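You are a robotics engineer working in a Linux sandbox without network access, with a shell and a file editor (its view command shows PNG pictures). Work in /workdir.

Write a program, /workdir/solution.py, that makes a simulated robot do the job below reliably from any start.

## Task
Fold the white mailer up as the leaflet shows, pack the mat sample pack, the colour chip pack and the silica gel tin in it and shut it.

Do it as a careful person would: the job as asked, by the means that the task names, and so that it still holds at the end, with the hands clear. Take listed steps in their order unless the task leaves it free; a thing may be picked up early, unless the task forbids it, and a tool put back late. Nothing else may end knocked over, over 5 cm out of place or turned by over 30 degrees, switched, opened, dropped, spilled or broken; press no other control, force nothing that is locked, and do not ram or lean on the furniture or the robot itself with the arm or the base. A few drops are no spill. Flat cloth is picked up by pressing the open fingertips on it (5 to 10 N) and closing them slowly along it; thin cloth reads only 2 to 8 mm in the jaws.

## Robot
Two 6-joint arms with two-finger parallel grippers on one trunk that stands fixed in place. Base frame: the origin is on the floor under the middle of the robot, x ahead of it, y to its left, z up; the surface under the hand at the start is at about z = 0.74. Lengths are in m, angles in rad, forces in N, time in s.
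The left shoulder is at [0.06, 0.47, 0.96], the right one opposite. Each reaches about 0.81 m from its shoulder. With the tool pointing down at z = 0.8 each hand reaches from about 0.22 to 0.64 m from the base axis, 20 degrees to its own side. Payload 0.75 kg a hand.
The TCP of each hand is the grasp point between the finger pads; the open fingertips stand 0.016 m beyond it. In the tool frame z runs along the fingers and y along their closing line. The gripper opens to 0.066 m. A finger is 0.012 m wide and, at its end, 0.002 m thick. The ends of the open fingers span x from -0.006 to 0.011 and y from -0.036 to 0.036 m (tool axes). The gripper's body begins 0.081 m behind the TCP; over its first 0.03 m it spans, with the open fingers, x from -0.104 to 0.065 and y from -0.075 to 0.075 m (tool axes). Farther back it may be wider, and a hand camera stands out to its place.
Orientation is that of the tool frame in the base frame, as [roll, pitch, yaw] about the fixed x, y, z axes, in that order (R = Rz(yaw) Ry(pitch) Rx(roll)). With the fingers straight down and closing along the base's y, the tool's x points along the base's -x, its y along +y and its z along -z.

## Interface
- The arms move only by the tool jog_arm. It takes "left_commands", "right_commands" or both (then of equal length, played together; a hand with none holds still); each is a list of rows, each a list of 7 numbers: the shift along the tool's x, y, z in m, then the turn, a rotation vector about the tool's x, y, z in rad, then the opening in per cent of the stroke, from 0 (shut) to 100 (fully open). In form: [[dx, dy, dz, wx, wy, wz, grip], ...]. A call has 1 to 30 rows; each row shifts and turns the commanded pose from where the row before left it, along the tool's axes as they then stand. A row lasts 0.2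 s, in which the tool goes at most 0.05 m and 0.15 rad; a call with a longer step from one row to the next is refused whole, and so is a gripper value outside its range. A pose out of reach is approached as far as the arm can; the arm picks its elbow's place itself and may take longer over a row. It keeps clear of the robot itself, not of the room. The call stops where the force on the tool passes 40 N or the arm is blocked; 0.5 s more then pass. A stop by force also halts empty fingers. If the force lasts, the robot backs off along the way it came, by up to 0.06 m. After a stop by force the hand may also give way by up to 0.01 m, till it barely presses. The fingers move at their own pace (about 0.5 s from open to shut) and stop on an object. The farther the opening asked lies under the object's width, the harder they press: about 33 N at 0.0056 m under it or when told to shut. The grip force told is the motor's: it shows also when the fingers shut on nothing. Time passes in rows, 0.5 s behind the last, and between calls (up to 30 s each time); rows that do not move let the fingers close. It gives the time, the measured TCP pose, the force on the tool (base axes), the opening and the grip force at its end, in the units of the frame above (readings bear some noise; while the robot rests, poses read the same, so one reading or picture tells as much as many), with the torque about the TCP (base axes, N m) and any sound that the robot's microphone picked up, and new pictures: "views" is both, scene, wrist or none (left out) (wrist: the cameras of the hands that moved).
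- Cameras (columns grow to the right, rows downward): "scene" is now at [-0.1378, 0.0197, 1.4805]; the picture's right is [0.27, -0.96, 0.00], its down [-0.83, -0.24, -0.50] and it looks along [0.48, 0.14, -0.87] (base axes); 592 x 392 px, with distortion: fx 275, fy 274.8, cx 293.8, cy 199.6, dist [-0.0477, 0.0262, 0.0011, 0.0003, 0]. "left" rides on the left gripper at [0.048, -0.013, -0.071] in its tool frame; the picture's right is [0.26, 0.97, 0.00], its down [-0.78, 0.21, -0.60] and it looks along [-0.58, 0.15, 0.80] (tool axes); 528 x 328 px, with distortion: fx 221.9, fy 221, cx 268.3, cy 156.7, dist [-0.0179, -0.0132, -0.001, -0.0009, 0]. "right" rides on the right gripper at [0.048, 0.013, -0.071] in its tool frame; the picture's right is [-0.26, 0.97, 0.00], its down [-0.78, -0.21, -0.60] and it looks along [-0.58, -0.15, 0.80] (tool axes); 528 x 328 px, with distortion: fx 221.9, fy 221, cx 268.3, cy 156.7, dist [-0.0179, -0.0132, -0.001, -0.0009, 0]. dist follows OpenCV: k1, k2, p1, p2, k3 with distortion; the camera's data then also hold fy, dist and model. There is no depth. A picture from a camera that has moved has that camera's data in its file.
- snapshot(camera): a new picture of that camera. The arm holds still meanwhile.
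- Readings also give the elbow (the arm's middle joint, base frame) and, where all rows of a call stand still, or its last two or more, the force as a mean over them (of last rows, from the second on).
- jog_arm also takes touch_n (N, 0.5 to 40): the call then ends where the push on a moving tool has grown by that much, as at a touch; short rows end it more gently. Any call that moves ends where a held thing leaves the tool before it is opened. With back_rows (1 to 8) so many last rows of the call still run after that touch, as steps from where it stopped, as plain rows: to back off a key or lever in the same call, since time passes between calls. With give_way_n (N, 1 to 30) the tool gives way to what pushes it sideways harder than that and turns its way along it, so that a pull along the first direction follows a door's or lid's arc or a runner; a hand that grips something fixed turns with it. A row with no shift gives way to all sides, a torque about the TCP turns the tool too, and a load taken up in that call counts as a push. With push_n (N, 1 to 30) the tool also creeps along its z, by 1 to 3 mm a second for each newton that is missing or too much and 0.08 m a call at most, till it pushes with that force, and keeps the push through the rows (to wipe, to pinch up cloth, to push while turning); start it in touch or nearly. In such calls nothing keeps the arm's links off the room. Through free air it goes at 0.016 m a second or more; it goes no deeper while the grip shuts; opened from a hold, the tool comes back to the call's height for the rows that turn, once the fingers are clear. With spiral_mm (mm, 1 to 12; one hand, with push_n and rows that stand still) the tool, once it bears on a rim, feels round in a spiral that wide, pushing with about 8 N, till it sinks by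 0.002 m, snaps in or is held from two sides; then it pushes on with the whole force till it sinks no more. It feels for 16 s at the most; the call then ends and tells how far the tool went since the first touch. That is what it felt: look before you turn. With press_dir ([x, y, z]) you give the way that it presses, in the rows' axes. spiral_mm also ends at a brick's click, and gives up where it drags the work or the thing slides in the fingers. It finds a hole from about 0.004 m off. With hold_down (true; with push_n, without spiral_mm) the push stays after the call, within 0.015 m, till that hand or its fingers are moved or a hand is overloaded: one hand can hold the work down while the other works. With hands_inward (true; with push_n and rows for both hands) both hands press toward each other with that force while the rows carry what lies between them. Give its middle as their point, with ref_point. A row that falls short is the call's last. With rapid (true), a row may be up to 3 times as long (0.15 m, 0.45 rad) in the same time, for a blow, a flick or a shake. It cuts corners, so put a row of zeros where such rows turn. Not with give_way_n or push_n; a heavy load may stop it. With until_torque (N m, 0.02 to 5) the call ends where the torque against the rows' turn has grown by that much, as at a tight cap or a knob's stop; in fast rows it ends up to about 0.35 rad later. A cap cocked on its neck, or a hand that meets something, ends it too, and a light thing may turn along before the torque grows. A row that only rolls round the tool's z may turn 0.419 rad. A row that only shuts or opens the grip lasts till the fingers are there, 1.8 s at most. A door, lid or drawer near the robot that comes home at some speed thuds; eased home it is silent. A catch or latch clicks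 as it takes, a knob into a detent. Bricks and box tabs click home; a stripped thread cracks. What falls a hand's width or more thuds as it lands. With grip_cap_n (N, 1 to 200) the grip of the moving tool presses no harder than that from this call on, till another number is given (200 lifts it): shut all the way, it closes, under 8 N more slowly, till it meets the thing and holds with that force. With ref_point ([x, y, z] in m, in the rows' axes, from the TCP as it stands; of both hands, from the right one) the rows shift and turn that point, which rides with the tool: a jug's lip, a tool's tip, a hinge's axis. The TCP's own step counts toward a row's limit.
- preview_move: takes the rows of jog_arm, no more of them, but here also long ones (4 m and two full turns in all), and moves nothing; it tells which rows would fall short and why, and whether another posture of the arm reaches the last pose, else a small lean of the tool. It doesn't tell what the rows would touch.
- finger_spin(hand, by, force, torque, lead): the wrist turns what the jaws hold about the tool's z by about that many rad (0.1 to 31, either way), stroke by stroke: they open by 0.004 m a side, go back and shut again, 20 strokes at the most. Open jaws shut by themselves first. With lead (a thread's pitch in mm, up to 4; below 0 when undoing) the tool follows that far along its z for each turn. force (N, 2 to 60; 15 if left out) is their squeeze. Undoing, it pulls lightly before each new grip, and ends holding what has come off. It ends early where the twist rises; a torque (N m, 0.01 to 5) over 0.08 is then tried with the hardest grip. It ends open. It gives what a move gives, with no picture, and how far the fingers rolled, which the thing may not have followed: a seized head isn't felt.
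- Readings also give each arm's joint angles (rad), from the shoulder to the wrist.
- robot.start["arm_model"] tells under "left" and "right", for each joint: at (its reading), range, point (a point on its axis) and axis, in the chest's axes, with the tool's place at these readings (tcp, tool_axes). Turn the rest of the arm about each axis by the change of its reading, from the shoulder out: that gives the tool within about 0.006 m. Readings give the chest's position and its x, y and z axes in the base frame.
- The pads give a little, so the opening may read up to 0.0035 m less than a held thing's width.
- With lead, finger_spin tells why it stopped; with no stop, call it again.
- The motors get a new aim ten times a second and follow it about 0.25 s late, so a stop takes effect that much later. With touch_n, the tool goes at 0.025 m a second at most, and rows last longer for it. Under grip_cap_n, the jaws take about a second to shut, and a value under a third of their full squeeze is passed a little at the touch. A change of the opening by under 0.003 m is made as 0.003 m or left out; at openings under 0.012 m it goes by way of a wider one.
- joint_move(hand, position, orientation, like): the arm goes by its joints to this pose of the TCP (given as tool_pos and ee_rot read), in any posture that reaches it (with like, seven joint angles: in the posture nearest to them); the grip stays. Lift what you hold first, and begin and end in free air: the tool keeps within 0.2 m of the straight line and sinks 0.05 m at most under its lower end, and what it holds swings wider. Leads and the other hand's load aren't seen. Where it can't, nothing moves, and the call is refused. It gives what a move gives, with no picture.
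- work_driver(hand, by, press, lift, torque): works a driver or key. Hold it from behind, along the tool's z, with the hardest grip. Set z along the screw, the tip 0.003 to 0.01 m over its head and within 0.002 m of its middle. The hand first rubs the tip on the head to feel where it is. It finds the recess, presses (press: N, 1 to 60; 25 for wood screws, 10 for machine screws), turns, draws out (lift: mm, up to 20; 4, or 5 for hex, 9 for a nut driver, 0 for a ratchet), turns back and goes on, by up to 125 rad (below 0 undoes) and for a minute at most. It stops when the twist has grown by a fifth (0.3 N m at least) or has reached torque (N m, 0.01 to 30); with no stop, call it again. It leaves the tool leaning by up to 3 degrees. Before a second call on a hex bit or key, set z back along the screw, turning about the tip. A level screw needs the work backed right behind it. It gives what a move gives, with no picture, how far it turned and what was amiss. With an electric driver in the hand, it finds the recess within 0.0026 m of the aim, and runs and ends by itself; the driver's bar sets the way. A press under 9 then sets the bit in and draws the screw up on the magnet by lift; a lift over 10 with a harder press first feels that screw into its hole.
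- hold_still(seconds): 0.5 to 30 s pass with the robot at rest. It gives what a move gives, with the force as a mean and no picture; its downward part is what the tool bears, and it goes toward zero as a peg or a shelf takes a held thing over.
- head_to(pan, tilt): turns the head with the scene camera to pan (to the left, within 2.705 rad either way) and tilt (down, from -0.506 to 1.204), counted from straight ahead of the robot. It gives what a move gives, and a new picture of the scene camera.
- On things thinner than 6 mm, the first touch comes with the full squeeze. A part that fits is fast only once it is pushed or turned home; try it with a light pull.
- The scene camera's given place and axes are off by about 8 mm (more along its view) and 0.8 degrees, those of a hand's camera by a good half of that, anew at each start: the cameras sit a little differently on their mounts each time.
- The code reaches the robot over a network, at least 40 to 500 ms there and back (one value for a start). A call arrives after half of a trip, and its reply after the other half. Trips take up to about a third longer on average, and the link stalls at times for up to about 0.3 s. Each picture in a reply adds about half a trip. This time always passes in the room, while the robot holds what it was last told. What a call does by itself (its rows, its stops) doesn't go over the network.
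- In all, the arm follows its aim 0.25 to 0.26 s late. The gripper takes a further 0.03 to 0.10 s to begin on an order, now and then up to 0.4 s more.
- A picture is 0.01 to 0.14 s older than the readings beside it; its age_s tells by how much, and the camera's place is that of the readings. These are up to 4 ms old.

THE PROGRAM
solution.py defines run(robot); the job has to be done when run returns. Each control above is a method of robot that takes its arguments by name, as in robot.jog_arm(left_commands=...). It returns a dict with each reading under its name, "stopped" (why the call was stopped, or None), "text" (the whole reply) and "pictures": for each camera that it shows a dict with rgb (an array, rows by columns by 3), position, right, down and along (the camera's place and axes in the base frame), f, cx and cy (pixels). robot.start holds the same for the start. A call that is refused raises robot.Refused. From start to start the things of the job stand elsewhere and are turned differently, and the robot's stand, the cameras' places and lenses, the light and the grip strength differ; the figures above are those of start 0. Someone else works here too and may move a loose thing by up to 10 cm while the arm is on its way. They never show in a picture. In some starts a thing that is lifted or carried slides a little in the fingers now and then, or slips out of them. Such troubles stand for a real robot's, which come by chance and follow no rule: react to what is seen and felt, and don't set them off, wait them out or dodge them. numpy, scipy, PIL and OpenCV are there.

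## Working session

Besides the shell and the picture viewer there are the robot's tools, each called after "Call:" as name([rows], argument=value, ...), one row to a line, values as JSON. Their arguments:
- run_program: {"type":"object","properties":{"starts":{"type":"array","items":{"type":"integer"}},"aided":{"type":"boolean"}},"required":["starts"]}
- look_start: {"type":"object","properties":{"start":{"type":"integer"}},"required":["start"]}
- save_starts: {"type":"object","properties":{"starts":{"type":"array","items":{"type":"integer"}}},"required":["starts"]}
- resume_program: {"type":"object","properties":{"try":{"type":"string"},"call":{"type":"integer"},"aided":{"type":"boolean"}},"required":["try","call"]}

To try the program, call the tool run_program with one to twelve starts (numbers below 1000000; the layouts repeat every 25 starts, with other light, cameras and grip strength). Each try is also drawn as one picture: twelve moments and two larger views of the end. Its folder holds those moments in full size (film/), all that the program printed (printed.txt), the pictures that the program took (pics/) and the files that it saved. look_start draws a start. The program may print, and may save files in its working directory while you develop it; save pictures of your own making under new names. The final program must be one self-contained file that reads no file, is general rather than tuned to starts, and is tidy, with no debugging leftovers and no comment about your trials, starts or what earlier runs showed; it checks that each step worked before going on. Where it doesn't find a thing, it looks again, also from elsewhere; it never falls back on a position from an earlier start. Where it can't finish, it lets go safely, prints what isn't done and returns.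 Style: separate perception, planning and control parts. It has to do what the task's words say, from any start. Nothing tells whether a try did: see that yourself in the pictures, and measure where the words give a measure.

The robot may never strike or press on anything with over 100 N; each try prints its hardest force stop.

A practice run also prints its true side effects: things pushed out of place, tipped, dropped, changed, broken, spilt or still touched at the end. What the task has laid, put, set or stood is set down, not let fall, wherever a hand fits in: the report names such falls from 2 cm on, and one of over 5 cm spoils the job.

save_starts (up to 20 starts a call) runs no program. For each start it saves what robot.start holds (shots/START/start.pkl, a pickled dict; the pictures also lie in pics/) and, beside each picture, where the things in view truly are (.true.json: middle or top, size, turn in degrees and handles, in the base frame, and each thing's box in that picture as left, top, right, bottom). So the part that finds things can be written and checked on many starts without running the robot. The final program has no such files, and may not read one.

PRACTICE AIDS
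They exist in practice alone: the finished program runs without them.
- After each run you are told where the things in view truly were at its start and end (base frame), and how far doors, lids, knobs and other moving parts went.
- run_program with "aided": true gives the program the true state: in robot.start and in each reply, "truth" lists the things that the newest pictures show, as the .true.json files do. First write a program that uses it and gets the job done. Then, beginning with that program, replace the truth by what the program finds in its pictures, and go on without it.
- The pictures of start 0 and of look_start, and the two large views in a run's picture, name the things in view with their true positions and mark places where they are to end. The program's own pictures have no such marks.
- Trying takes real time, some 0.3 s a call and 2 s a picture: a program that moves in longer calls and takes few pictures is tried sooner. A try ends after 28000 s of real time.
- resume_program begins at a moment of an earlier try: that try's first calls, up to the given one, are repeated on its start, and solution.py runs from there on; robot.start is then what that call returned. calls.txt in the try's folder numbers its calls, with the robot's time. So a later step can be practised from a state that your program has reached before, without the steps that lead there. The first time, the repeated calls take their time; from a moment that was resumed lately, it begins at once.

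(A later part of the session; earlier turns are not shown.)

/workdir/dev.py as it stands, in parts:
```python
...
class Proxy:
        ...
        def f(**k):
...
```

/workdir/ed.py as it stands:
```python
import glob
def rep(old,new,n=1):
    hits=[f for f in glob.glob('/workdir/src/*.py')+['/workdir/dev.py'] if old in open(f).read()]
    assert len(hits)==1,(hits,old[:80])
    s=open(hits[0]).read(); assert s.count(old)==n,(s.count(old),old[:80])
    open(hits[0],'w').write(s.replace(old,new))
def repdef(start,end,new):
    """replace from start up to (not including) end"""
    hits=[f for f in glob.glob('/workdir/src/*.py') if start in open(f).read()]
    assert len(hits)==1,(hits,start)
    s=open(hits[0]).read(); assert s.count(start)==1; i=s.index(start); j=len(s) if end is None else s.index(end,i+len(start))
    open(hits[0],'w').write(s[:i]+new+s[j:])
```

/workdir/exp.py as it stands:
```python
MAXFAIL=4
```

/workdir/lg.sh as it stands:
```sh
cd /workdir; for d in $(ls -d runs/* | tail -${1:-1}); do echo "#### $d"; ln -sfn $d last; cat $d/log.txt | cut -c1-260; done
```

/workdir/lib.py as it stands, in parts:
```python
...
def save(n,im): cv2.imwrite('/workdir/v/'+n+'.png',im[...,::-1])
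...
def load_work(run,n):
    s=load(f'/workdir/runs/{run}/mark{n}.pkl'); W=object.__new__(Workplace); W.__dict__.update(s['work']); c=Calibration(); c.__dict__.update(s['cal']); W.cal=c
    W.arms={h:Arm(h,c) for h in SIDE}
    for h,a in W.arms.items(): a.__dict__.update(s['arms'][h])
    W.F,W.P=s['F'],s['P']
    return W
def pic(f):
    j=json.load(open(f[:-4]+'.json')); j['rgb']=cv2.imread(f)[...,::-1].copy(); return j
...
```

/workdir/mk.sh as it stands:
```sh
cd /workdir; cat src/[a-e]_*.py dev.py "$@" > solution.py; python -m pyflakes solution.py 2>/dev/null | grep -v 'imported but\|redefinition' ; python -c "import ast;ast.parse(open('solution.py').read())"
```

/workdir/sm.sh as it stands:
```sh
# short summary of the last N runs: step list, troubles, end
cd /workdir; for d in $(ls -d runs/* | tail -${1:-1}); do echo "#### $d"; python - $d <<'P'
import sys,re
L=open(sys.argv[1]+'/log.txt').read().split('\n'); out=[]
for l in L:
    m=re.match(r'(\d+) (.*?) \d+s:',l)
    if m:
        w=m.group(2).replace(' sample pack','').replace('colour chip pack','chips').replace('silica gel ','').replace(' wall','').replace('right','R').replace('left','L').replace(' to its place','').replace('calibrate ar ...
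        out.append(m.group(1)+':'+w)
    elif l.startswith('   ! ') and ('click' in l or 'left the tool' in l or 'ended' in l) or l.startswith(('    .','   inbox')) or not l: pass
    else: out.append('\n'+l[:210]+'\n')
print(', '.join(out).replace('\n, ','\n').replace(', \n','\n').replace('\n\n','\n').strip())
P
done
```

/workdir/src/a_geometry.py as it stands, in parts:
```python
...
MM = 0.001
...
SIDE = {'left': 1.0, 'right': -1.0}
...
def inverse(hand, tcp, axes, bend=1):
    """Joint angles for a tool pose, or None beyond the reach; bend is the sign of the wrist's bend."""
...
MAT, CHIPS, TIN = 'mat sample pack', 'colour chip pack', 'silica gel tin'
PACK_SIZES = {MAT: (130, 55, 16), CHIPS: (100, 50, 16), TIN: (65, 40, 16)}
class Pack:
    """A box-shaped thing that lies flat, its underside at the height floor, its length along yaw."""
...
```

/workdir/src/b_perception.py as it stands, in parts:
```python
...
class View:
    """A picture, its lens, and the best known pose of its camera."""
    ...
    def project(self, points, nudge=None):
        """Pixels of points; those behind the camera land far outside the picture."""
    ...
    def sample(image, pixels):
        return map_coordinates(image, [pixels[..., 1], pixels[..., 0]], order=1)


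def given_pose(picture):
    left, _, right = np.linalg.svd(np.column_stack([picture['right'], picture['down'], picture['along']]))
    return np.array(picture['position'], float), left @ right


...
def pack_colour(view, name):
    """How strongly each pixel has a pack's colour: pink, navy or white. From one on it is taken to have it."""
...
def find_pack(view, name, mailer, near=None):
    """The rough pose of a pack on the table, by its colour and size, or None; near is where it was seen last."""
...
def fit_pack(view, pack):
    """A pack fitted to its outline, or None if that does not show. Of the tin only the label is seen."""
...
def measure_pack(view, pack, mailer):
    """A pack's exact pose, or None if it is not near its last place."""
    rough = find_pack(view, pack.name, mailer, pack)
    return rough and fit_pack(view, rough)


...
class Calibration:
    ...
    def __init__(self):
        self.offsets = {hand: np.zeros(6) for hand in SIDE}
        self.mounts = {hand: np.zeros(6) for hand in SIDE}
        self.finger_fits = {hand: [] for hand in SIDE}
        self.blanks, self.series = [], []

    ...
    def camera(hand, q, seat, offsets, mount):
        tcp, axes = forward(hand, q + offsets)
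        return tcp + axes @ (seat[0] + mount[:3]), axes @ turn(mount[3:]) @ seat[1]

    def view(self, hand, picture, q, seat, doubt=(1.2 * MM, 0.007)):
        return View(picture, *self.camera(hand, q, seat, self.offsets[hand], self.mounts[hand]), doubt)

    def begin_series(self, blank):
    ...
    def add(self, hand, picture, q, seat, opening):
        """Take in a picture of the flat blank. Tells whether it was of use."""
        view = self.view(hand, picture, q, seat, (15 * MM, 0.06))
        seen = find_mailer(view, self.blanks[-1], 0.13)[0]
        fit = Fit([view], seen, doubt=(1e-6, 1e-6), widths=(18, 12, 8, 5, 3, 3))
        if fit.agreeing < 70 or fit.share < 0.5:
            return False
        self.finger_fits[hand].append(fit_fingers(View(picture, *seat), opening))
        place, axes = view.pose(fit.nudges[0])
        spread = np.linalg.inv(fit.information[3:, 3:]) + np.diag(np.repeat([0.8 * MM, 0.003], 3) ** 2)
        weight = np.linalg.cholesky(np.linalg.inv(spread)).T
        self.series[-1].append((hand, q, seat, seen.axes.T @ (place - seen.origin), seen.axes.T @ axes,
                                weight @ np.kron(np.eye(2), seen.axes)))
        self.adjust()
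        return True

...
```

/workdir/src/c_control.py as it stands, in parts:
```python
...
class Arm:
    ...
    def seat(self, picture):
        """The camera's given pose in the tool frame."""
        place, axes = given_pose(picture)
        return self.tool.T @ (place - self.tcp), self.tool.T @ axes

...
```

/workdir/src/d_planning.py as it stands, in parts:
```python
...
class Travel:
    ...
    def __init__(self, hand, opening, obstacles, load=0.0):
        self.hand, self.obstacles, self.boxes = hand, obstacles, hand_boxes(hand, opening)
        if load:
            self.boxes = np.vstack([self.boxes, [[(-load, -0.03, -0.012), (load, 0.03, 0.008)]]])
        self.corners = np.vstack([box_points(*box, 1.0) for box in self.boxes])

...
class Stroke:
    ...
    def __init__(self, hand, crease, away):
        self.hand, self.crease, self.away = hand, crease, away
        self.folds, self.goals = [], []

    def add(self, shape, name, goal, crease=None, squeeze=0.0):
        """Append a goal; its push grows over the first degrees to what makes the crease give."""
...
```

```bash
cd /workdir; sh sm.sh 8 | cut -c1-330
```

```text
#### runs/105_start12
0:cal, 18:find chips, 23:set aside tin
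   MOVED 47 white  [364. -24. 741. -20.   0.] -> [372. -18. 742. -27.   0.]
38:set aside chips, 48:find chips, 53:set aside chips
   ! 78 stopped in row 18 (left hand): the force on the tool passed its limit at 40 N (the readings are from after the stop); the commanded pose is now the measured one
   TROUBLE 78 a move ended early: stopped in row 18 (left hand): the force on the tool passed its limit at 40 N (the readings are from slide:2014 l e[0 0 0] F[0 1 5] o0.0 g0.1 r e[0 0 0] F[0 0 2] o0.0 g25.5 [36
72:slide mailer, 86:find mailer again, 89:slide mailer, 102:cal at bench, 128:start L, 154:start R, 183:start front, 213:slide mailer, 232:prop back, 272:slide mailer, 290:raise front, 327:raise front, 367:raise back, 410:raise back
   MOVED 482 white  [412.   2. 741. -89.   0.] -> [420.   0. 741. -95.   0.]
   MOVED 488 white  [420.   0. 741. -95.   0.] -> [ 428.   -5.  741. -100.    0.]
456:turn L ears in, 540:slide mailer
   MOVED 585 white  [416.   3. 741. -94.   0.] -> [424.  -1. 741. -96.   0.]
562:turn L ears in, 643:slide mailer, 664:turn L ears in, 743:turn R ears in, 823:squares, 859:raise L side, 896:squares, 920:lock L side, 980:bend lid back, 1010:raise R side
   MOVED 1093 white  [416.   3. 741. -93.   0.] -> [424.   9. 743. -90.   1.]
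1048:lock R side, 1113:pack mat, 1134:pack chips, 1156:pack tin, 1179:set lid upR, 1206:turn wings in, 1233:bend tuck flap, 1261:shut lid, 1313:press lid home
END None
final [426,2,-90,t0] B=91 F=89 lid=91 tuck=88 w+=89 w-=89 [428.  -1. 751. -90.   0.] [427.  -3. 767.  90.   0.] [429.  -2. 783. -91.   0.]
calls 1329 time 1450 cpu 194
#### runs/105_start13
0:cal, 18:set aside mat, 33:slide mailer, 46:cal at bench, 72:slide mailer, 92:start L, 119:start R, 148:start front, 177:slide mailer, 195:prop back, 235:slide mailer, 253:raise front, 287:raise front, 325:raise back, 366:raise back, 412:turn L ears in, 494:turn R ears in, 576:squares, 614:raise L side, 651:squares, 688:lock L 
END None
final [414,-8,-91,t0] B=91 F=89 lid=92 tuck=88 w+=89 w-=89 [416. -11. 751. -92.   0.] [415. -11. 767. -91.   0.] [417.  -9. 783.  89.   0.]
calls 1102 time 1207 cpu 160
#### runs/105_start16
0:cal
   TROUBLE 37 the colour chip pack is not to be seen seek_pack:1822 l e[-1 0 1] F[0 -1 -2] o65.9 g0.1 r e[0 -1 1] F[0 -2 1] o65.9 g0.1 [430,-67,120,t0] 
18:find chips, 37:find mailer again
   TROUBLE 57 the colour chip pack is not to be seen seek_pack:1822 l e[-1 0 2] F[0 -1 -1] o65.9 g0.1 r e[-1 -1 1] F[0 -4 0] o65.9 g0.1 [430,-67,120,t0] 
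38:find chips, 57:find mailer again
   TROUBLE 77 the colour chip pack is not to be seen seek_pack:1822 l e[-1 -1 2] F[1 0 -2] o65.9 g0.0 r e[0 -1 1] F[-1 -2 0] o65.9 g0.2 [430,-67,120,t0] 
58:find chips, 77:find mailer again
   TROUBLE 97 the colour chip pack is not to be seen seek_pack:1822 l e[-1 -1 1] F[0 -1 -2] o65.9 g0.0 r e[-1 -1 0] F[-1 -3 1] o65.9 g0.0 [430,-67,120,t0] 
78:find chips, 97:find mailer again
stop before find the colour chip pack 98
calls 98 time 99 cpu 19
#### runs/105_start20
0:cal, 19:set aside chips, 35:set aside mat, 50:set aside tin, 68:slide mailer, 80:cal at bench, 106:start L, 132:start R, 161:start front, 192:slide mailer, 212:slide mailer
   MOVED 254 white  [355.  23. 742. -89.   0.] -> [347.  30. 742. -88.   0.]
229:prop back, 271:slide mailer, 291:raise front, 326:raise front, 365:raise back, 408:raise back, 457:turn L ears in, 539:turn R ears in, 618:squares, 656:raise L side, 694:squares, 730:lock L side, 783:lock L side, 846:bend lid back, 873:raise R side
   MOVED 955 white  [425.   0. 741. -90.   0.] -> [423. -11. 741. -88.   0.]
910:lock R side
   MOVED 1011 white  [423. -11. 741. -88.   0.] -> [435.  -2. 748. -89.   2.]
965:lock R side, 1031:pack mat, 1055:pack chips, 1078:pack tin, 1103:set lid upR, 1132:turn wings in
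   MOVED 1174 white  [435.  -2. 748. -89.   2.] -> [435. -10. 741. -90.   0.]
1162:bend tuck flap, 1190:shut lid, 1241:press lid home, 1254:press lid home, 1268:press lid home, 1282:press lid home
stop before press the lid home 1294
calls 1294 time 1347 cpu 201
#### runs/105_start22
0:cal, 18:set aside tin, 30:find tin, 35:set aside tin, 47:find tin, 56:set aside tin, 66:find tin, 71:set aside tin, 81:find tin
stop before set aside the silica gel tin 86
calls 86 time 91 cpu 16
#### runs/105_start23
0:cal, 20:set aside mat, 37:set aside chips, 48:find chips, 53:set aside chips, 68:set aside tin, 85:slide mailer, 98:cal at bench
   MOVED 142 white  [402.  -6. 742. -89.   0.] -> [410.  -4. 742. -90.   0.]
124:start L, 151:start L, 178:start L, 207:start R, 234:start front, 263:prop back, 303:raise front
   MOVED 358 white  [410.  -4. 742. -90.   0.] -> [418.  -3. 741. -86.   0.]
340:raise front, 377:raise back, 416:raise back, 462:turn L ears in, 545:turn R ears in, 626:squares, 663:raise L side, 701:turn R ears in, 748:turn R ears in, 795:squares, 831:lock L side, 882:turn R ears in
stop before turn the right ears in 930
calls 930 time 996 cpu 166
#### runs/105_start24
0:cal, 18:set aside mat, 35:set aside chips, 53:slide mailer, 66:cal at bench, 92:start L, 119:start R, 148:start front, 176:prop back, 216:raise front, 251:raise front, 289:raise back, 328:raise back, 376:turn L ears in, 457:turn R ears in, 538:squares, 574:raise L side, 611:squares, 636:lock L side
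   MOVED 731 white  [418.   0. 742. -92.   0.] -> [426.  -5. 746. -89.   2.]
688:lock L side, 752:bend lid back, 782:raise R side
   MOVED 859 white  [426.  -5. 746. -89.   2.] -> [424. -14. 742. -88.   0.]
819:lock R side, 883:pack mat, 906:pack chips, 930:pack tin, 953:set lid upR, 982:turn wings in, 1006:bend tuck flap, 1037:shut lid, 1090:press lid home
END None
final [429,-16,-89,t0] B=91 F=89 lid=91 tuck=88 w+=89 w-=89 [430. -19. 751.  91.   0.] [431. -19. 767. -89.   0.] [431. -17. 783. -89.   0.]
calls 1108 time 1180 cpu 173
#### runs/105_start7
0:cal, 18:find chips, 33:set aside chips, 47:set aside tin
   TROUBLE 66 the mat sample pack cannot be gripped where it lies set_aside:1929 pick_up:1865 l e[1 -1 0] F[0 3 1] o66.0 gNone r e[-1 -1 0] F[4 -8 0] o66.0 gNone [354,41,-92,t0] 
62:set aside mat, 69:find mailer again, 71:set aside mat, 83:find mat, 88:set aside mat, 105:slide mailer, 118:cal at bench, 144:start L, 173:start R, 203:start front, 232:start front, 261:start front, 290:prop back
   ! 347 stopped in row 1 (left hand): the force on the tool passed its limit at 40 N (the readings are from after the stop); the commanded pose is now the measured one
   TROUBLE 347 a move ended early: stopped in row 1 (left hand): the force on the tool passed its limit at 40 N (the readings are from  raise_front:2146 overbend:2113 creep:2604 creep:1039 persist:1050 l e[0 0 
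331:raise front, 355:find mailer again, 362:slide mailer, 382:raise front, 416:raise front, 456:raise back
   MOVED 533 white  [424.  10. 741. -88.   0.] -> [415.   6. 742. -90.   0.]
497:raise back, 545:turn L ears in, 627:turn R ears in, 709:squares, 748:raise L side, 785:squares, 812:lock L side, 872:bend lid back, 902:raise R side, 940:lock R side, 1000:pack mat, 1026:pack chips, 1051:pack tin, 1075:set lid upR
   MOVED 1117 white  [415.   6. 742. -90.   0.] -> [420.  -2. 742. -90.   0.]
1104:turn wings in, 1132:bend tuck flap
   MOVED 1190 white  [420.  -2. 742. -90.   0.] -> [431.  -1. 741. -87.   0.]
   MOVED 1191 white  [431.  -1. 741. -87.   0.] -> [439.   0. 741. -87.   0.]
1160:shut lid
   MOVED 1246 white  [439.   0. 741. -87.   0.] -> [450.  -4. 741. -83.   0.]
   MOVED 1246 mat sa [440.   0. 751. -87.   0.] -> [451.  -4. 751. -83.   0.]
1214:shut lid
   MOVED 1287 white  [450.  -4. 741. -83.   0.] -> [460.  -8. 741. -78.   0.]
   MOVED 1287 mat sa [451.  -4. 751. -83.   0.] -> [461.  -8. 751. -78.   0.]
   MOVED 1304 white  [460.  -8. 741. -78.   0.] -> [468.  -9. 741. -74.   0.]
1263:shut lid
   TROUBLE 1318 the right hand does not reach all the way shut_lid:2342 approach:1642 travel:1624 l e[0 0 0] F[0 2 19] o65.8 g0.1 r e[0 0 0] F[0 2 0] o66.0 g0.0 [468,-10,-74,t0] B=91 F=91 lid=64 tuck=53 w+=88 w
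1312:shut lid, 1322:find mailer again
stop before shut the lid 1330
calls 1330 time 1311 cpu 181
```

```bash
cd /workdir
sed -n '/^def pack_mask/,/^def far_bounds/p;' src/b_perception.py | head -5; grep -n "^def \|^class " src/b_perception.py | tr '\n' ' ' | cut -c1-1500; sed -n '/^def find_pack/,/^def [a-z]/p' src/b_perception.py; ls runs/105_start16/pics | tr '\n' ' ' | sed 's/[0-9a-z_]*.json//g' | cut -c1-400
```

```text
7:class View: 61:def given_pose(picture): 68:def table_grid(step, height, near=None, reach=0.0): 75:def best_match(grid, allowed, inside, outside, shapes, rim): 97:def find_mailer(view, mailer, reach=None, swing=12): 118:def silhouette(view, mailer, packs=(), margin=0): 126:def far_bounds(view, mailer, packs): 137:def bare(view, points, mailer, pack): 143:def pack_colour(view, name): 153:def find_pack(view, name, mailer, near=None): 177:def find_in_box(view, mailer, name, floor, under): 197:def rim_points(name, step=4.0): 213:class Wire: 252:class Outline: 285:def seek_edges(view, outline, width): 303:def tally(views, mailer, width=2.5): 314:def support(views, mailer, width=2.5): 320:def solve(residuals, values, sigmas, scale, rounds=3): 332:class Fit: 371:def scanned(views, mailer, name): 380:def track(views, shapes, fixed): 401:def seek_hull(view, corners, image, width, least, nudge=None, wanted=lambda i, j: True): 424:def fit_pack(view, pack): 448:def measure_pack(view, pack, mailer): 454:def fit_fingers(view, opening): 476:class Calibration: 
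def find_pack(view, name, mailer, near=None):
    """The rough pose of a pack on the table, by its colour and size, or None; near is where it was seen last."""
    pack = Pack(name, 0, 0, 0)
    grid = table_grid(4 * MM, TABLE + pack.size[2], np.array([0.45, 0]) if near is None else near.origin,
                      0.6 if near is None else 0.17)
    grid = grid[(grid[:, 0, 0] > 0.1) & (grid[:, 0, 0] < 0.85)]
    pixels = view.project(grid)
    pink, navy, white = (pack_colour(view, other) > 1 for other in (MAT, CHIPS, TIN))
    known = np.maximum(view.hidden, silhouette(view, mailer) * view.card)
    foreign = (1 - view.wood) * (1 - known)
    own = {MAT: np.maximum(0.7 * white, pink), CHIPS: np.maximum(0.8 * (np.abs(view.pale - 0.85) > 0.25), navy),
           TIN: white * view.card - pink}
    inside, outside = (view.sample(evidence.astype(np.float32), pixels)
                       for evidence in (foreign * own[name] - 0.3 * view.wood, -1.5 * foreign - 0.25 * (known - view.hidden)))
    yaws = np.radians(np.arange(0, 180, 6))
    shapes = [[pack.placed(0, 0, yaw).cloud()[[0, 2, 6, 4]]] for yaw in yaws]
    score, spot, number = best_match(grid, view.inside(pixels), inside, outside, shapes, 16 * MM)
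    pack = pack.placed(*spot[:2], yaws[number])
    top = view.project(pack.cloud(4 * MM) * [1, 1, 0] + UP * (TABLE + pack.size[2]))
    shown = np.mean(view.sample(view.hidden, top) < 0.5)
    coloured = np.mean(view.sample(pack_colour(view, name), top) > 1)
    return pack if shown > 0.3 and score > (0.6 if name == TIN else 0.3) * shown and coloured > 0.2 * shown else None


def find_in_box(view, mailer, name, floor, under):
 000_left.png  000_right.png  000_scene.png  003_scene.png  005_left.png  008_left.png  010_left.png  015_right.png  017_right.png  020_right.png  022_scene.png  023_scene.png  025_left.png  027_left.png  030_left.png  032_left.png  034_left.png  038_right.png  040_right.png  043_right.png  045_scene.png  046_scene.png  048_left.png  050_left.png  053_left.png  055_left.png  057_left.png  061_righ
```

```bash
cd /workdir; sed -n '/^def pack_colour/,/^def [a-z]/p;/^class View/,/^def given/p' src/b_perception.py; python - <<'E'
import cv2,numpy as np
a=[cv2.imread('runs/105_start16/pics/'+n+'.png') for n in ('023_scene','025_left','027_left','030_left')]
a=[cv2.resize(x,(528,340)) for x in a]
cv2.imwrite('v/a.png',np.vstack([np.hstack(a[:2]),np.hstack(a[2:])]))
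E
```

```text
class View:
    """A picture, its lens, and the best known pose of its camera."""

    def __init__(self, picture, place=None, axes=None, doubt=(8 * MM, 0.014)):
        self.picture, self.doubt = picture, doubt
        self.place, self.axes = given_pose(picture) if place is None else (place, axes)
        self.rgb = np.asarray(picture['rgb'])[..., :3]
        colours = gaussian_filter(self.rgb.astype(np.float32), (0.7, 0.7, 0))
        low, high = np.percentile(colours[..., 2], [93, 98])
        white = np.median(colours[(colours[..., 2] >= low) & (colours[..., 2] <= high)], 0)
        if white[2] < 110 or np.ptp(white) > 0.2 * white[2]:
            white = np.full(3, 190.0)
        self.white, self.colours = white[2], (colours / white).astype(np.float32)
        red, green, blue = np.moveaxis(self.colours, 2, 0)
        self.pale = blue - 0.5 * np.maximum(red - blue, 0)
        self.card = ((blue > 0.76 * red) & (red > 0.76 * blue) & (blue > 0.36)).astype(np.float32)
        self.wood = ((blue < 0.72 * red) & (green > blue) & (red > 0.17)).astype(np.float32)
        dark = (blue < 1.4 * red + 0.04) & (self.colours.max(2) < np.where(blue > 0.72 * red, 0.36, 0.17))
        self.hidden = cv2.dilate(cv2.morphologyEx(dark.astype(np.float32), cv2.MORPH_OPEN, np.ones((6, 6))),
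                                 np.ones((9, 9)))

    def pose(self, nudge=None):
        if nudge is None:
            return self.place, self.axes
        return self.place + nudge[:3], turn(nudge[3:]) @ self.axes

    def nudged(self, nudge):
        view = copy.copy(self)
        view.place, view.axes = self.pose(nudge)
        return view

    def project(self, points, nudge=None):
        """Pixels of points; those behind the camera land far outside the picture."""
        place, axes = self.pose(nudge)
        seen = (np.asarray(points) - place) @ axes
        depth = np.maximum(seen[..., 2], 1e-4)
        x, y = seen[..., 0] / depth, seen[..., 1] / depth
        lens = self.picture
        k1, k2, p1, p2 = lens.get('dist', (0, 0, 0, 0))[:4]
        r2 = np.minimum(x * x + y * y, 2.5)
        gain = 1 + k1 * r2 + k2 * r2 * r2
        return np.stack([lens['f'] * (x * gain + 2 * p1 * x * y + p2 * (r2 + 2 * x * x)) + lens['cx'],
                         lens.get('fy', lens['f']) * (y * gain + p1 * (r2 + 2 * y * y) + 2 * p2 * x * y)
                         + lens['cy']], -1)

    def inside(self, pixels, margin=3):
        size = np.array(self.rgb.shape[1::-1])
        return np.all((pixels >= margin) & (pixels <= size - 1 - margin), -1)

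    @staticmethod
    def sample(image, pixels):
        return map_coordinates(image, [pixels[..., 1], pixels[..., 0]], order=1)


def given_pose(picture):
def pack_colour(view, name):
    """How strongly each pixel has a pack's colour: pink, navy or white. From one on it is taken to have it."""
    red, green, blue = np.moveaxis(view.colours, 2, 0)
    if name == MAT:
        return np.minimum(red - green, 2 * (blue - green) + 0.1 * red) / (0.03 + 0.06 * red)
    if name == CHIPS:
        return (blue - red) / (0.025 + 0.1 * blue)
    return 5 * view.pale - 1


def find_pack(view, name, mailer, near=None):
```

View /workdir/v/a.png

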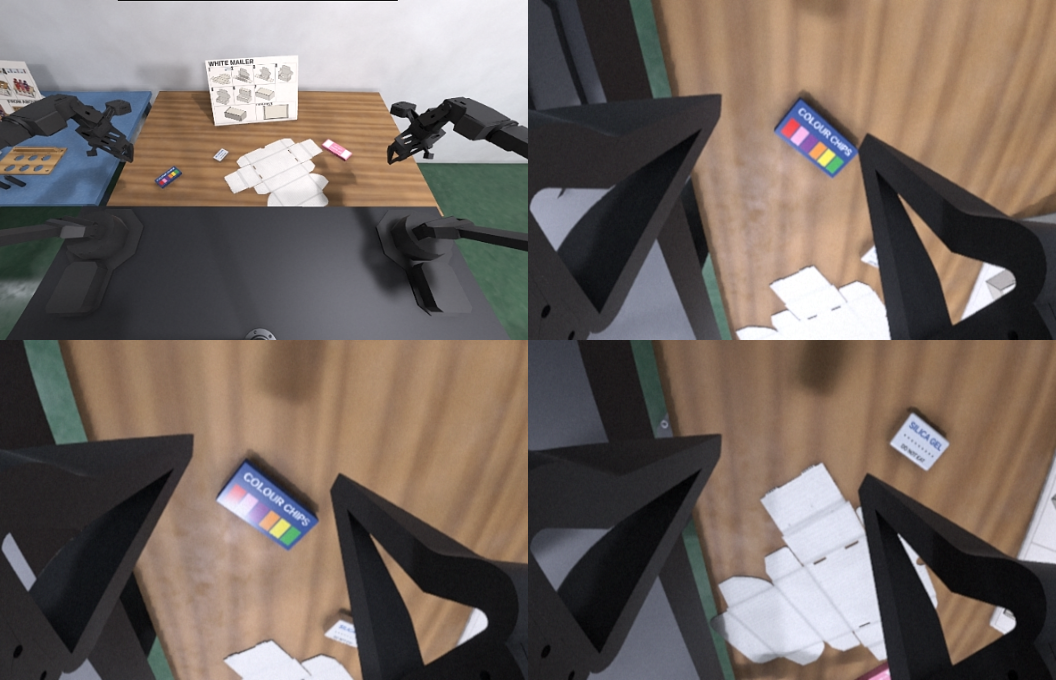

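```bash
cd /workdir; sed -n '/^def seek_hull/,/^def fit_fingers/p' src/b_perception.py; cat >> lib.py <<'E'
def hand_view(W,f):
    h='left' if 'left' in f else 'right'; p=pic(f); seat=next(s[2] for S in W.cal.series for s in S if s[0]==h)
    c,R=given_pose(p); T=R@seat[1].T; q=inverse(h,c-T@seat[0],T,1); return W.cal.view(h,p,q,seat)
E
cat > t6.py <<'E'
from lib import *
W=load_work('105_start16',18); ims=[]
print(find_pack(W.overview,CHIPS,W.box), W.overview.white)
for n in (25,27,32,34):
    v=hand_view(W,f'runs/105_start16/pics/0{n}_left.png'); r=find_pack(v,CHIPS,W.box); 
    t=Pack(CHIPS,.353,.383,np.radians(-41)); r2=find_pack(v,CHIPS,W.box,t)
    print(n,v.white,[p and (p.origin*1000,np.degrees(p.yaw)) for p in (r,r2,fit_pack(v,t),r2 and fit_pack(v,r2))])
    if n<30:
        u=v.project(t.origin[None])[0].astype(int); im=np.hstack([v.rgb,(np.stack([v.wood,v.hidden,pack_colour(v,CHIPS)>1],-1)*255).astype(np.uint8)]); ims.append(im)
v=W.overview; ims.append(np.hstack([cv2.resize(x[110:274,100:364],(528,328),interpolation=0) for x in (v.rgb,(np.stack([v.wood,v.hidden,pack_colour(v,CHIPS)>1],-1)*255).astype(np.uint8))]))
save('a',np.vstack(ims))
E
python t6.py
```

```text
def seek_hull(view, corners, image, width, least, nudge=None, wanted=lambda i, j: True):
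    """Where an image falls off most steeply near the outline of a convex body.

    Gives for each find the body's point as a mix of its corners, the pixel and the normal; and the number sought.
    """
    pixels, steps = view.project(corners, nudge), np.arange(-width, width + 0.1, 0.25)
    hull = cv2.convexHull(pixels.astype(np.float32), returnPoints=False)[:, 0]
    mixes, normals = [np.zeros((0, len(corners)))], [np.zeros((0, 2))]
    for i, j in zip(hull, np.roll(hull, -1)):
        length = np.linalg.norm(pixels[j] - pixels[i])
        if wanted(i, j) and length < 2000:
            parts = np.arange(3, length - 2.5, 2.5)[:, None] / length
            mixes.append((1 - parts) * np.eye(len(corners))[i] + parts * np.eye(len(corners))[j])
            normal = unit(pixels[j] - pixels[i])[::-1] * [1, -1]
            normals.append(np.tile(normal * np.sign(normal @ (pixels[i] - pixels.mean(0))), (len(parts), 1)))
    mixes, normals = np.vstack(mixes), np.vstack(normals)
    line = view.project(mixes @ corners, nudge)[:, None] + steps[:, None] * normals[:, None]
    profile, shown = view.sample(image, line), view.inside(line, 0).all(1)
    falls = profile[:, :-4] - profile[:, 4:]
    found = shown & (falls.max(1) > least)
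    return mixes[found], line[np.arange(len(line)), falls.argmax(1) + 2][found], normals[found], len(mixes)


def fit_pack(view, pack):
    """A pack fitted to its outline, or None if that does not show. Of the tin only the label is seen."""
    def model(values):
        return pack.placed(*(values + [pack.x, pack.y, pack.yaw]))

    def corners(values):
        return model(values).cloud()[1::2] if pack.name == TIN else model(values).cloud()

    def residuals(values):
        return np.sum((view.project(mixes @ corners(values)) - targets) * normals, 1)

    glare = 5 * (view.pale - 0.55)
    image, values = np.clip(np.maximum(pack_colour(view, pack.name), glare), -1.0, 3.0), np.zeros(3)
    pixel = view.picture['f'] * MM / np.linalg.norm(pack.origin - view.place)
    for width in np.maximum(np.array([8, 5, 3]) * pixel, 2.5):
        mixes, targets, normals, sought = seek_hull(view, corners(values), image, width, 0.25)
        clear = view.sample(view.hidden, targets + 3 * normals) < 0.5
        mixes, targets, normals = mixes[clear], targets[clear], normals[clear]
        if len(mixes) < 6:
            return None
        values = solve(residuals, values, np.array([6 * MM, 6 * MM, 0.12]), width / 4)[0]
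    return model(values) if np.sum(np.abs(residuals(values)) < max(1.2, 1.5 * pixel)) > 0.4 * sought else None


def measure_pack(view, pack, mailer):
    """A pack's exact pose, or None if it is not near its last place."""
    rough = find_pack(view, pack.name, mailer, pack)
    return rough and fit_pack(view, rough)


def fit_fingers(view, opening):
None 239.52698
25 216.95377 [(array([346., 388., 740.]), np.float64(138.0)), (array([347., 389., 740.]), np.float64(138.0)), (array([348.5, 384.8, 740. ]), np.float64(-40.27376441937173)), (array([348.5, 384.8, 740. ]), np.float64(139.7932088647918))]
27 154.66458 [(array([642., 156., 740.]), np.float64(48.00000000000001)), None, (array([348.2, 384.4, 740. ]), np.float64(-39.803890859144765)), None]
32 253.97643 [(array([350., 392., 740.]), np.float64(144.0)), (array([351., 397., 740.]), np.float64(156.0)), (array([348.8, 383.8, 740. ]), np.float64(-40.019524633392)), (array([348.9, 383.8, 740. ]), np.float64(140.20601010406682))]
34 190.0 [(array([162., 488., 740.]), np.float64(90.0)), None, (array([347.9, 384.2, 740. ]), np.float64(-39.99729841650234)), None]
```

View /workdir/v/a.png

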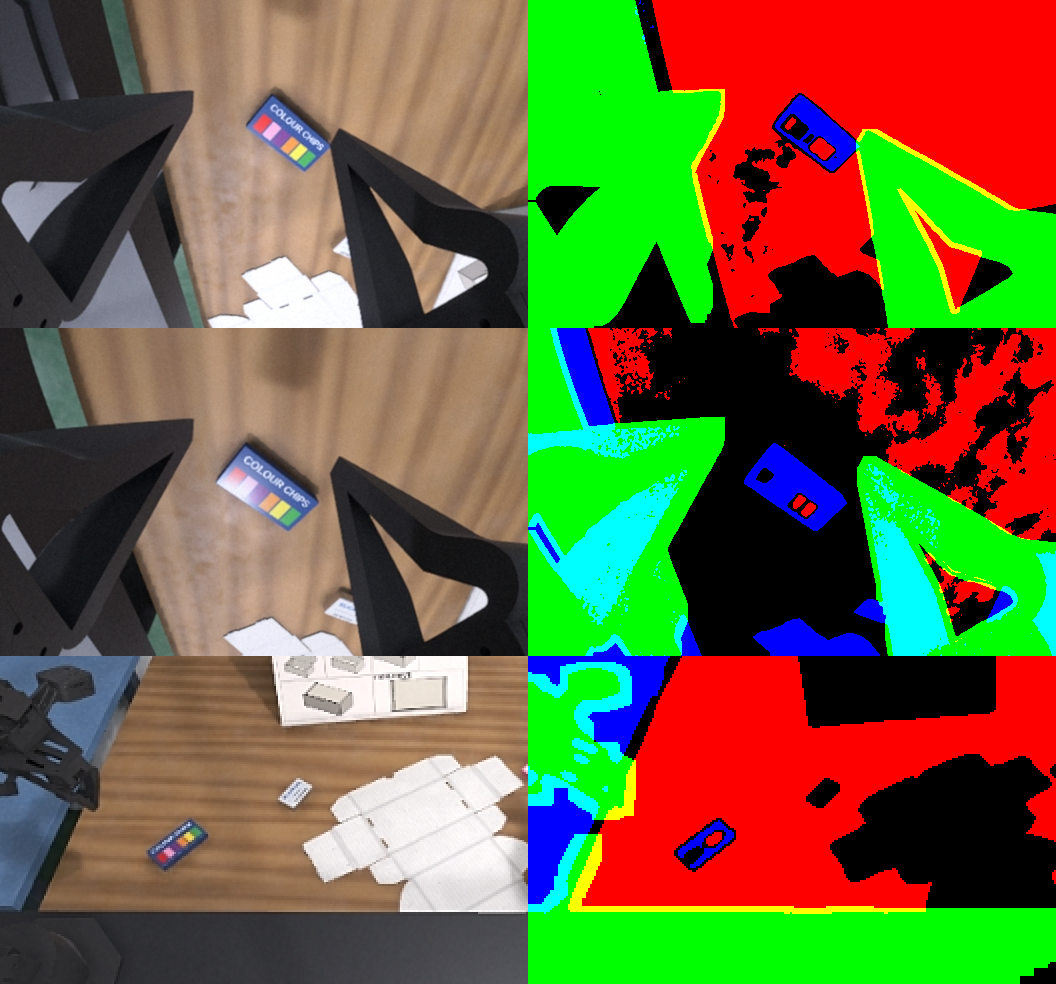

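```bash
cd /workdir; cat > t7.py <<'E'
from lib import *
import os
seen=set(); bad=[]; n=0
for d in sorted(glob.glob('runs/*'))[::-1]:
    ms=sorted(int(f.split('mark')[1][:-4]) for f in glob.glob(d+'/mark*.pkl')); st=d.split('_')[1]
    if len(ms)<2 or ms[0] or ms[1]>25 or st in seen: continue
    try: W=load_work(d[5:],ms[1]); v=W.overview; assert v
    except Exception as e: continue
    seen.add(st)
    for k in PACK_SIZES:
        p=find_pack(v,k,W.box); t=W.P.get(k); n+=1
        if t is not None and (p is None or np.linalg.norm(p.origin[:2]*1000-t[:2])>20): bad.append((st,k[:5],t[:2].astype(int).tolist(),p and (p.origin[:2]*1000).astype(int).tolist()))
print(n,bad)
E
python t7.py; python - <<'E'
from ed import *
rep('''    def __init__(self, picture, place=None, axes=None, doubt=(8 * MM, 0.014)):''','''    def __init__(self, picture, place=None, axes=None, doubt=(8 * MM, 0.014), usual_white=None):''')
rep('''        if white[2] < 110 or np.ptp(white) > 0.2 * white[2]:
            white = np.full(3, 190.0)
        self.white, self.colours = white[2], (colours / white).astype(np.float32)
''','''        usual, leeway = (np.full(3, 190.0), 0.2) if usual_white is None else (usual_white, 0.1)
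        if white[2] < 110 or np.ptp(white / usual) > leeway * white[2] / usual[2]:      # nothing white is in view
            white = usual
        self.white, self.colours = white, (colours / white).astype(np.float32)
''')
rep('''        return View(picture, *self.camera(hand, q, seat, self.offsets[hand], self.mounts[hand]), doubt)
''','''        white = np.median(self.whites[hand], 0) if self.whites[hand] else None
        return View(picture, *self.camera(hand, q, seat, self.offsets[hand], self.mounts[hand]), doubt, white)
''')
rep('''        self.finger_fits = {hand: [] for hand in SIDE}
''','''        self.finger_fits, self.whites = {hand: [] for hand in SIDE}, {hand: [] for hand in SIDE}
''')
rep('''        self.finger_fits[hand].append(''','''        self.whites[hand].append(view.white)
        self.finger_fits[hand].append(''')
rep('''    inside, outside = (view.sample(evidence.astype(np.float32), pixels)
                       for evidence in (foreign * own[name] - 0.3 * view.wood, -1.5 * foreign - 0.25 * (known - view.hidden)))
''','''    wood, foreign, coloured, blank = (view.sample(image.astype(np.float32), pixels)
                                      for image in (view.wood, foreign, foreign * own[name], known - view.hidden))
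    table = cv2.morphologyEx(np.maximum(wood, blank), cv2.MORPH_CLOSE, np.ones((31, 31)))
    inside, outside = table * coloured - 0.3 * wood, -1.5 * foreign - 0.25 * blank
''')
E
grep -n "\.white\b" src/*.py | cut -c1-170; python t7.py
python - <<'E'
from lib import *
for d in sorted(glob.glob('runs/105_*'))+sorted(glob.glob('runs/101_*'))[:4]:
    out=[]
    for h in SIDE:
        w=np.array([View(pic(f)).white for f in sorted(glob.glob(d+f'/pics/*{h}.png'),key=lambda f:int(f.split('/')[-1].split('_')[0]))[1:14]]); r=w[:,0]/w[:,2]; out.append(f'{np.median(w[:3],0).round()} {np.sort(r*100).astype(int)}')
    print(d[5:],*out)
E
```

```text
src/b_perception.py:20:        self.white, self.colours = white, (colours / white).astype(np.float32)
src/b_perception.py:462:    dark = -gaussian_filter(np.minimum(view.rgb.max(2), 0.55 * view.white).astype(np.float32), 0.8)
src/b_perception.py:517:        self.whites[hand].append(view.white)
105_start12 [204. 196. 180.] [103 109 109 110 111 112 112 112 112 112 112 113 113] [215. 208. 192.] [112 112 112 112 112 112 112 112 112 112 112 112 112]
105_start13 [222. 215. 201.] [109 109 109 109 109 109 109 110 110 110 110 110 110] [208. 196. 179.] [114 116 116 116 116 116 116 116 116 116 116 118 119]
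105_start16 [230. 232. 246.] [ 92  92  92  93  94  94  95  95  98 100 100 114 116] [240. 243. 245.] [97 97 98 98 98 98 98 99 99 99 99 99 99]
105_start20 [208. 203. 194.] [100 104 107 107 107 107 107 107 107 107 107 107 107] [222. 226. 213.] [104 104 104 104 104 104 104 104 104 104 105 106 109]
105_start22 [187. 190. 184.] [100 100 100 100 101 101 101 101 101 101 101 102 102] [213. 216. 209.] [101 102 102]
105_start23 [255. 247. 241.] [ 99 100 100 100 100 101 102 102 103 105 105 105 109] [232. 226. 218.] [100 106 106 106 106 106 106 106 106 107 107 113 115]
105_start24 [232. 226. 212.] [109 109 109 109 109 109 109 109 109 109 109 109 110] [255. 255. 254.] [ 99 100 100 100 100 100 102 102 104 105 107 107 109]
105_start7 [182. 187. 187.] [91 95 96 97 97 97 97 97 97 97 97 97 97] [217. 214. 208.] [103 104 104 104 104 104 104 104 104 104 104 105 110]
101_start0 [230. 230. 222.] [ 93  96 100 100 100 101 102 103 103 103 103 103 103] [230. 220. 207.] [110 110 110 110 110 111 111 111 111 111 112 114 115]
101_start10 [255. 255. 255.] [ 99  99  99 100 100 100 100 100 100 100 100 103 106] [240. 242. 233.] [100 101 102 102 102 102 102 102 103 103 103 103 104]
101_start11 [198. 200. 198.] [ 94  94  98  99  99  99  99  99 100 100 100 100 100] [203. 201. 194.] [105 105 105 105 105 105 105 105 105 105 106 108 112]
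101_start14 [217. 216. 211.] [100 100 100 101 102 103 103 103 103 103 103 103 103] [237. 233. 232.] [ 99 100 100 100 101 101 101 101 101 102 102 102 105]Traceback (most recent call last):
  File "/workdir/t7.py", line 5, in <module>
    ms=sorted(int(f.split('mark')[1][:-4]) for f in glob.glob(d+'/mark*.pkl')); st=d.split('_')[1]
  File "/workdir/t7.py", line 5, in <genexpr>
    ms=sorted(int(f.split('mark')[1][:-4]) for f in glob.glob(d+'/mark*.pkl')); st=d.split('_')[1]
              ~~~^^^^^^^^^^^^^^^^^^^^^^^^^
ValueError: invalid literal for int() with base 10: '_tuck'
Traceback (most recent call last):
  File "/workdir/t7.py", line 5, in <module>
    ms=sorted(int(f.split('mark')[1][:-4]) for f in glob.glob(d+'/mark*.pkl')); st=d.split('_')[1]
  File "/workdir/t7.py", line 5, in <genexpr>
    ms=sorted(int(f.split('mark')[1][:-4]) for f in glob.glob(d+'/mark*.pkl')); st=d.split('_')[1]
              ~~~^^^^^^^^^^^^^^^^^^^^^^^^^
ValueError: invalid literal for int() with base 10: '_tuck'
```

```bash
cd /workdir; sed -i 's/0.55 \* view.white)/0.55 * view.white[2])/' src/b_perception.py; sed -i "s#glob.glob(d+'/mark\*.pkl')#glob.glob(d+'/mark[0-9]*.pkl')#" t7.py; python t7.py; cat > t6.py <<'E'
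from lib import *
W=load_work('105_start16',18); W.cal.whites['left']=[np.array([230,232,246.])]
for n in (25,27,32,34):
    v=hand_view(W,f'runs/105_start16/pics/0{n}_left.png'); r=find_pack(v,CHIPS,W.box); 
    t=Pack(CHIPS,.353,.383,np.radians(-41)); r2=measure_pack(v,t,W.box)
    print(n,v.white,[p and (p.origin[:2]*1000,int(np.degrees(p.yaw))) for p in (r,r2)])
E
python t6.py; cat runs/105_start22/log.txt | cut -c1-150
echo "RESUME=[('105_start22',18)]; STEPS=1; TRACE=('set aside',)" > exp.py; sh mk.sh exp.py
```

```text
72 [('start22', 'mat s', [478, -423], [458, -423]), ('start12', 'colou', [227, 161], None)]
25 [204.  192.3 217. ] [(array([346., 388.]), 138), (array([348.5, 384.8]), 139)]
27 [230. 232. 246.] [(array([350., 388.]), 138), (array([348.3, 384.4]), 139)]
32 [250.1 251.3 254. ] [(array([350., 392.]), 144), (array([348.9, 383.8]), 140)]
34 [230. 232. 246.] [None, None]
0 calibrate arms 34s: foot [708.7 906.  906. ] ['m', 'c', 's'] [6] [365,-135,-84,t0]  | d(-11,-4,-0) 
18 set aside silica gel tin 11s: true[ 603  113  748 -112    0]
30 find silica gel tin 4s: true[ 603  113  748 -112    0] d(-8,-6,-1)
35 set aside silica gel tin 9s: true[ 580  125  760 -112   90]
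47 find silica gel tin 7s: true[ 580  125  760 -112   90] d(3,-6,-1)
56 set aside silica gel tin 7s: true[ 580  127  748 -124  180]
66 find silica gel tin 5s: true[ 580  127  748 -124  180] d(-7,-6,-0)
71 set aside silica gel tin 10s: true[ 580  128  748 -124  180]
81 find silica gel tin 5s: true[ 580  128  748 -124  180] d(-7,-6,0)
stop before set aside the silica gel tin 86
calls 86 time 91 cpu 16
```

Call:
resume_program(try="105_start22", call=18, aided=true)

```text
start 22: the program ran to its end; ended at 53 s after 12 calls; force stops 0; side effects: none; picture: runs/106_start22/film.png
truly, at the start (base frame, m): white mailer middle [0.365, -0.135, 0.741], turned -84.0 degrees; mat sample pack middle [0.478, -0.423, 0.748], turned -179.0 degrees; white mailer inside top [0.369, -0.135, 0.743], turned -84.0 degrees; colour chip pack middle [0.449, 0.233, 0.748], turned -52.0 degrees; silica gel tin middle [0.603, 0.112, 0.748], turned -112.0 degrees; white mailer right outer wall middle [0.379, -0.263, 0.741], turned to -0.0 degrees (shut 90.0, open 0.0); white mailer right wall top middle [0.383, -0.297, 0.741], turned to 0.0 degrees (shut 90.0, open 0.0); white mailer right front ear middle [0.297, -0.261, 0.741], turned to -0.0 degrees (shut 90.0, open 0.0); white mailer right back ear middle [0.459, -0.244, 0.741], turned to 0.0 degrees (shut 90.0, open 0.0); white mailer right inner wall middle [0.387, -0.33, 0.741], turned to 0.0 degrees (shut 90.0, open 0.0); white mailer front wall middle [0.283, -0.144, 0.741], turned to -0.0 degrees (shut 90.0, open 0.0); white mailer back wall middle [0.448, -0.126, 0.741], turned to -0.0 degrees (shut 90.0, open 0.0); white mailer left inner wall middle [0.344, 0.06, 0.741], turned to 0.0 degrees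 (shut 90.0, open 0.0); white mailer left wall top middle [0.348, 0.027, 0.741], turned to 0.0 degrees (shut 90.0, open 0.0); white mailer left front ear middle [0.272, -0.027, 0.741], turned to -0.0 degrees (shut 90.0, open 0.0); white mailer left outer wall middle [0.352, -0.007, 0.741], turned to -0.0 degrees (shut 90.0, open 0.0)
truly, at the end (base frame, m): white mailer middle [0.365, -0.135, 0.741], turned -84.0 degrees; mat sample pack middle [0.478, -0.423, 0.748], turned -179.0 degrees; white mailer inside top [0.369, -0.135, 0.743], turned -84.0 degrees; colour chip pack middle [0.449, 0.233, 0.748], turned -52.0 degrees; silica gel tin middle [0.6, 0.118, 0.748], turned -102.0 degrees; white mailer left lid wing middle [0.517, -0.009, 0.741], turned to 0.0 degrees (shut 90.0, open 0.0); white mailer left back ear middle [0.434, -0.009, 0.741], turned to 0.0 degrees (shut 90.0, open 0.0); white mailer left inner wall middle [0.344, 0.06, 0.741], turned to 0.0 degrees (shut 90.0, open 0.0); white mailer left wall top middle [0.348, 0.027, 0.741], turned to 0.0 degrees (shut 90.0, open 0.0); white mailer left outer wall middle [0.352, -0.007, 0.741], turned to -0.0 degrees (shut 90.0, open 0.0); white mailer right inner wall middle [0.387, -0.33, 0.741], turned to 0.0 degrees (shut 90.0, open 0.0); white mailer right wall top middle [0.383, -0.297, 0.741], turned to 0.0 degrees (shut 90.0, open 0.0); white mailer right front ear middle [0.297, -0.261, 0.741], turned to -0.0 degrees (shut 90.0, open 0.0); white mailer right outer wall middle [0.379, -0.263, 0.741], turned to -0.0 degrees (shut 90.0, open 0.0); white mailer lid middle [0.529, -0.117, 0.741], turned to -0.0 degrees (shut 90.0, open 0.0); white mailer tuck flap middle [0.606, -0.109, 0.741], turned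 to -0.0 degrees (shut 90.0, open 0.0)
truly, parts that move: white mailer right outer wall turns from 90 (shut) to 0 (open) degrees: -0 at the start, -0 to -0 on the way, -0 at the end; white mailer right wall top turns from 90 (shut) to 0 (open) degrees: 0 at the start, 0 to 0 on the way, 0 at the end; white mailer right front ear turns from 90 (shut) to 0 (open) degrees: -0 at the start, -0 to -0 on the way, -0 at the end; white mailer right back ear turns from 90 (shut) to 0 (open) degrees: 0 at the start, 0 to 0 on the way, 0 at the end; white mailer right inner wall turns from 90 (shut) to 0 (open) degrees: 0 at the start, 0 to 0 on the way, 0 at the end; white mailer front wall turns from 90 (shut) to 0 (open) degrees: -0 at the start, -0 to -0 on the way, -0 at the end; white mailer back wall turns from 90 (shut) to 0 (open) degrees: -0 at the start, -0 to -0 on the way, -0 at the end; white mailer left inner wall turns from 90 (shut) to 0 (open) degrees: 0 at the start, 0 to 0 on the way, 0 at the end
```

```bash
cd /workdir; sh lg.sh 1
```

```text
#### runs/106_start22
    . 20 approach:1648 l e[1 0 2] F[0 -1 1] o0.0 g17.9 [ 603  112  748 -112    0]
    . 21 approach:1649 l e[0 -1 -1] F[1 1 2] o0.0 g17.9 [ 603  112  748 -112    0]
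    . 22 approach:1649 l e[-1 0 -1] F[-3 -3 1] o0.0 g17.9 [ 603  112  748 -112    0]
    . 23 approach:1649 l e[-1 0 -2] F[-1 -1 0] o0.0 g18.1 [ 603  112  748 -112    0]
    . 24 approach:1650 l e[-1 0 -2] F[-2 -2 0] o0.0 g17.5 [ 603  112  748 -112    0]
    . 26 drag:1917 l e[0 1 3] F[-3 -3 1] o0.0 g17.7 [ 603  112  748 -112    0]
    . 27 drag:1918 l e[-2 -1 -3] F[2 0 2] o0.0 g18.1 [ 603  112  748 -112    0]
    . 28 drag:1918 l e[0 0 0] F[2 2 10] o0.0 g18.3 [ 603  112  748 -112    0]
    . 29 drag:1919 l e[-4 -8 -16] F[3 5 -2] o0.0 g18.3 [ 600  118  748 -102    0]
    . 30 release:1671 l e[-1 0 -1] F[-1 0 -2] o0.0 g18.1 [ 600  118  748 -102    0]
18 set aside silica gel tin 7s: true[ 600  118  748 -102    0]
stop before find the silica gel tin 30
calls 30 time 8 cpu 3
```

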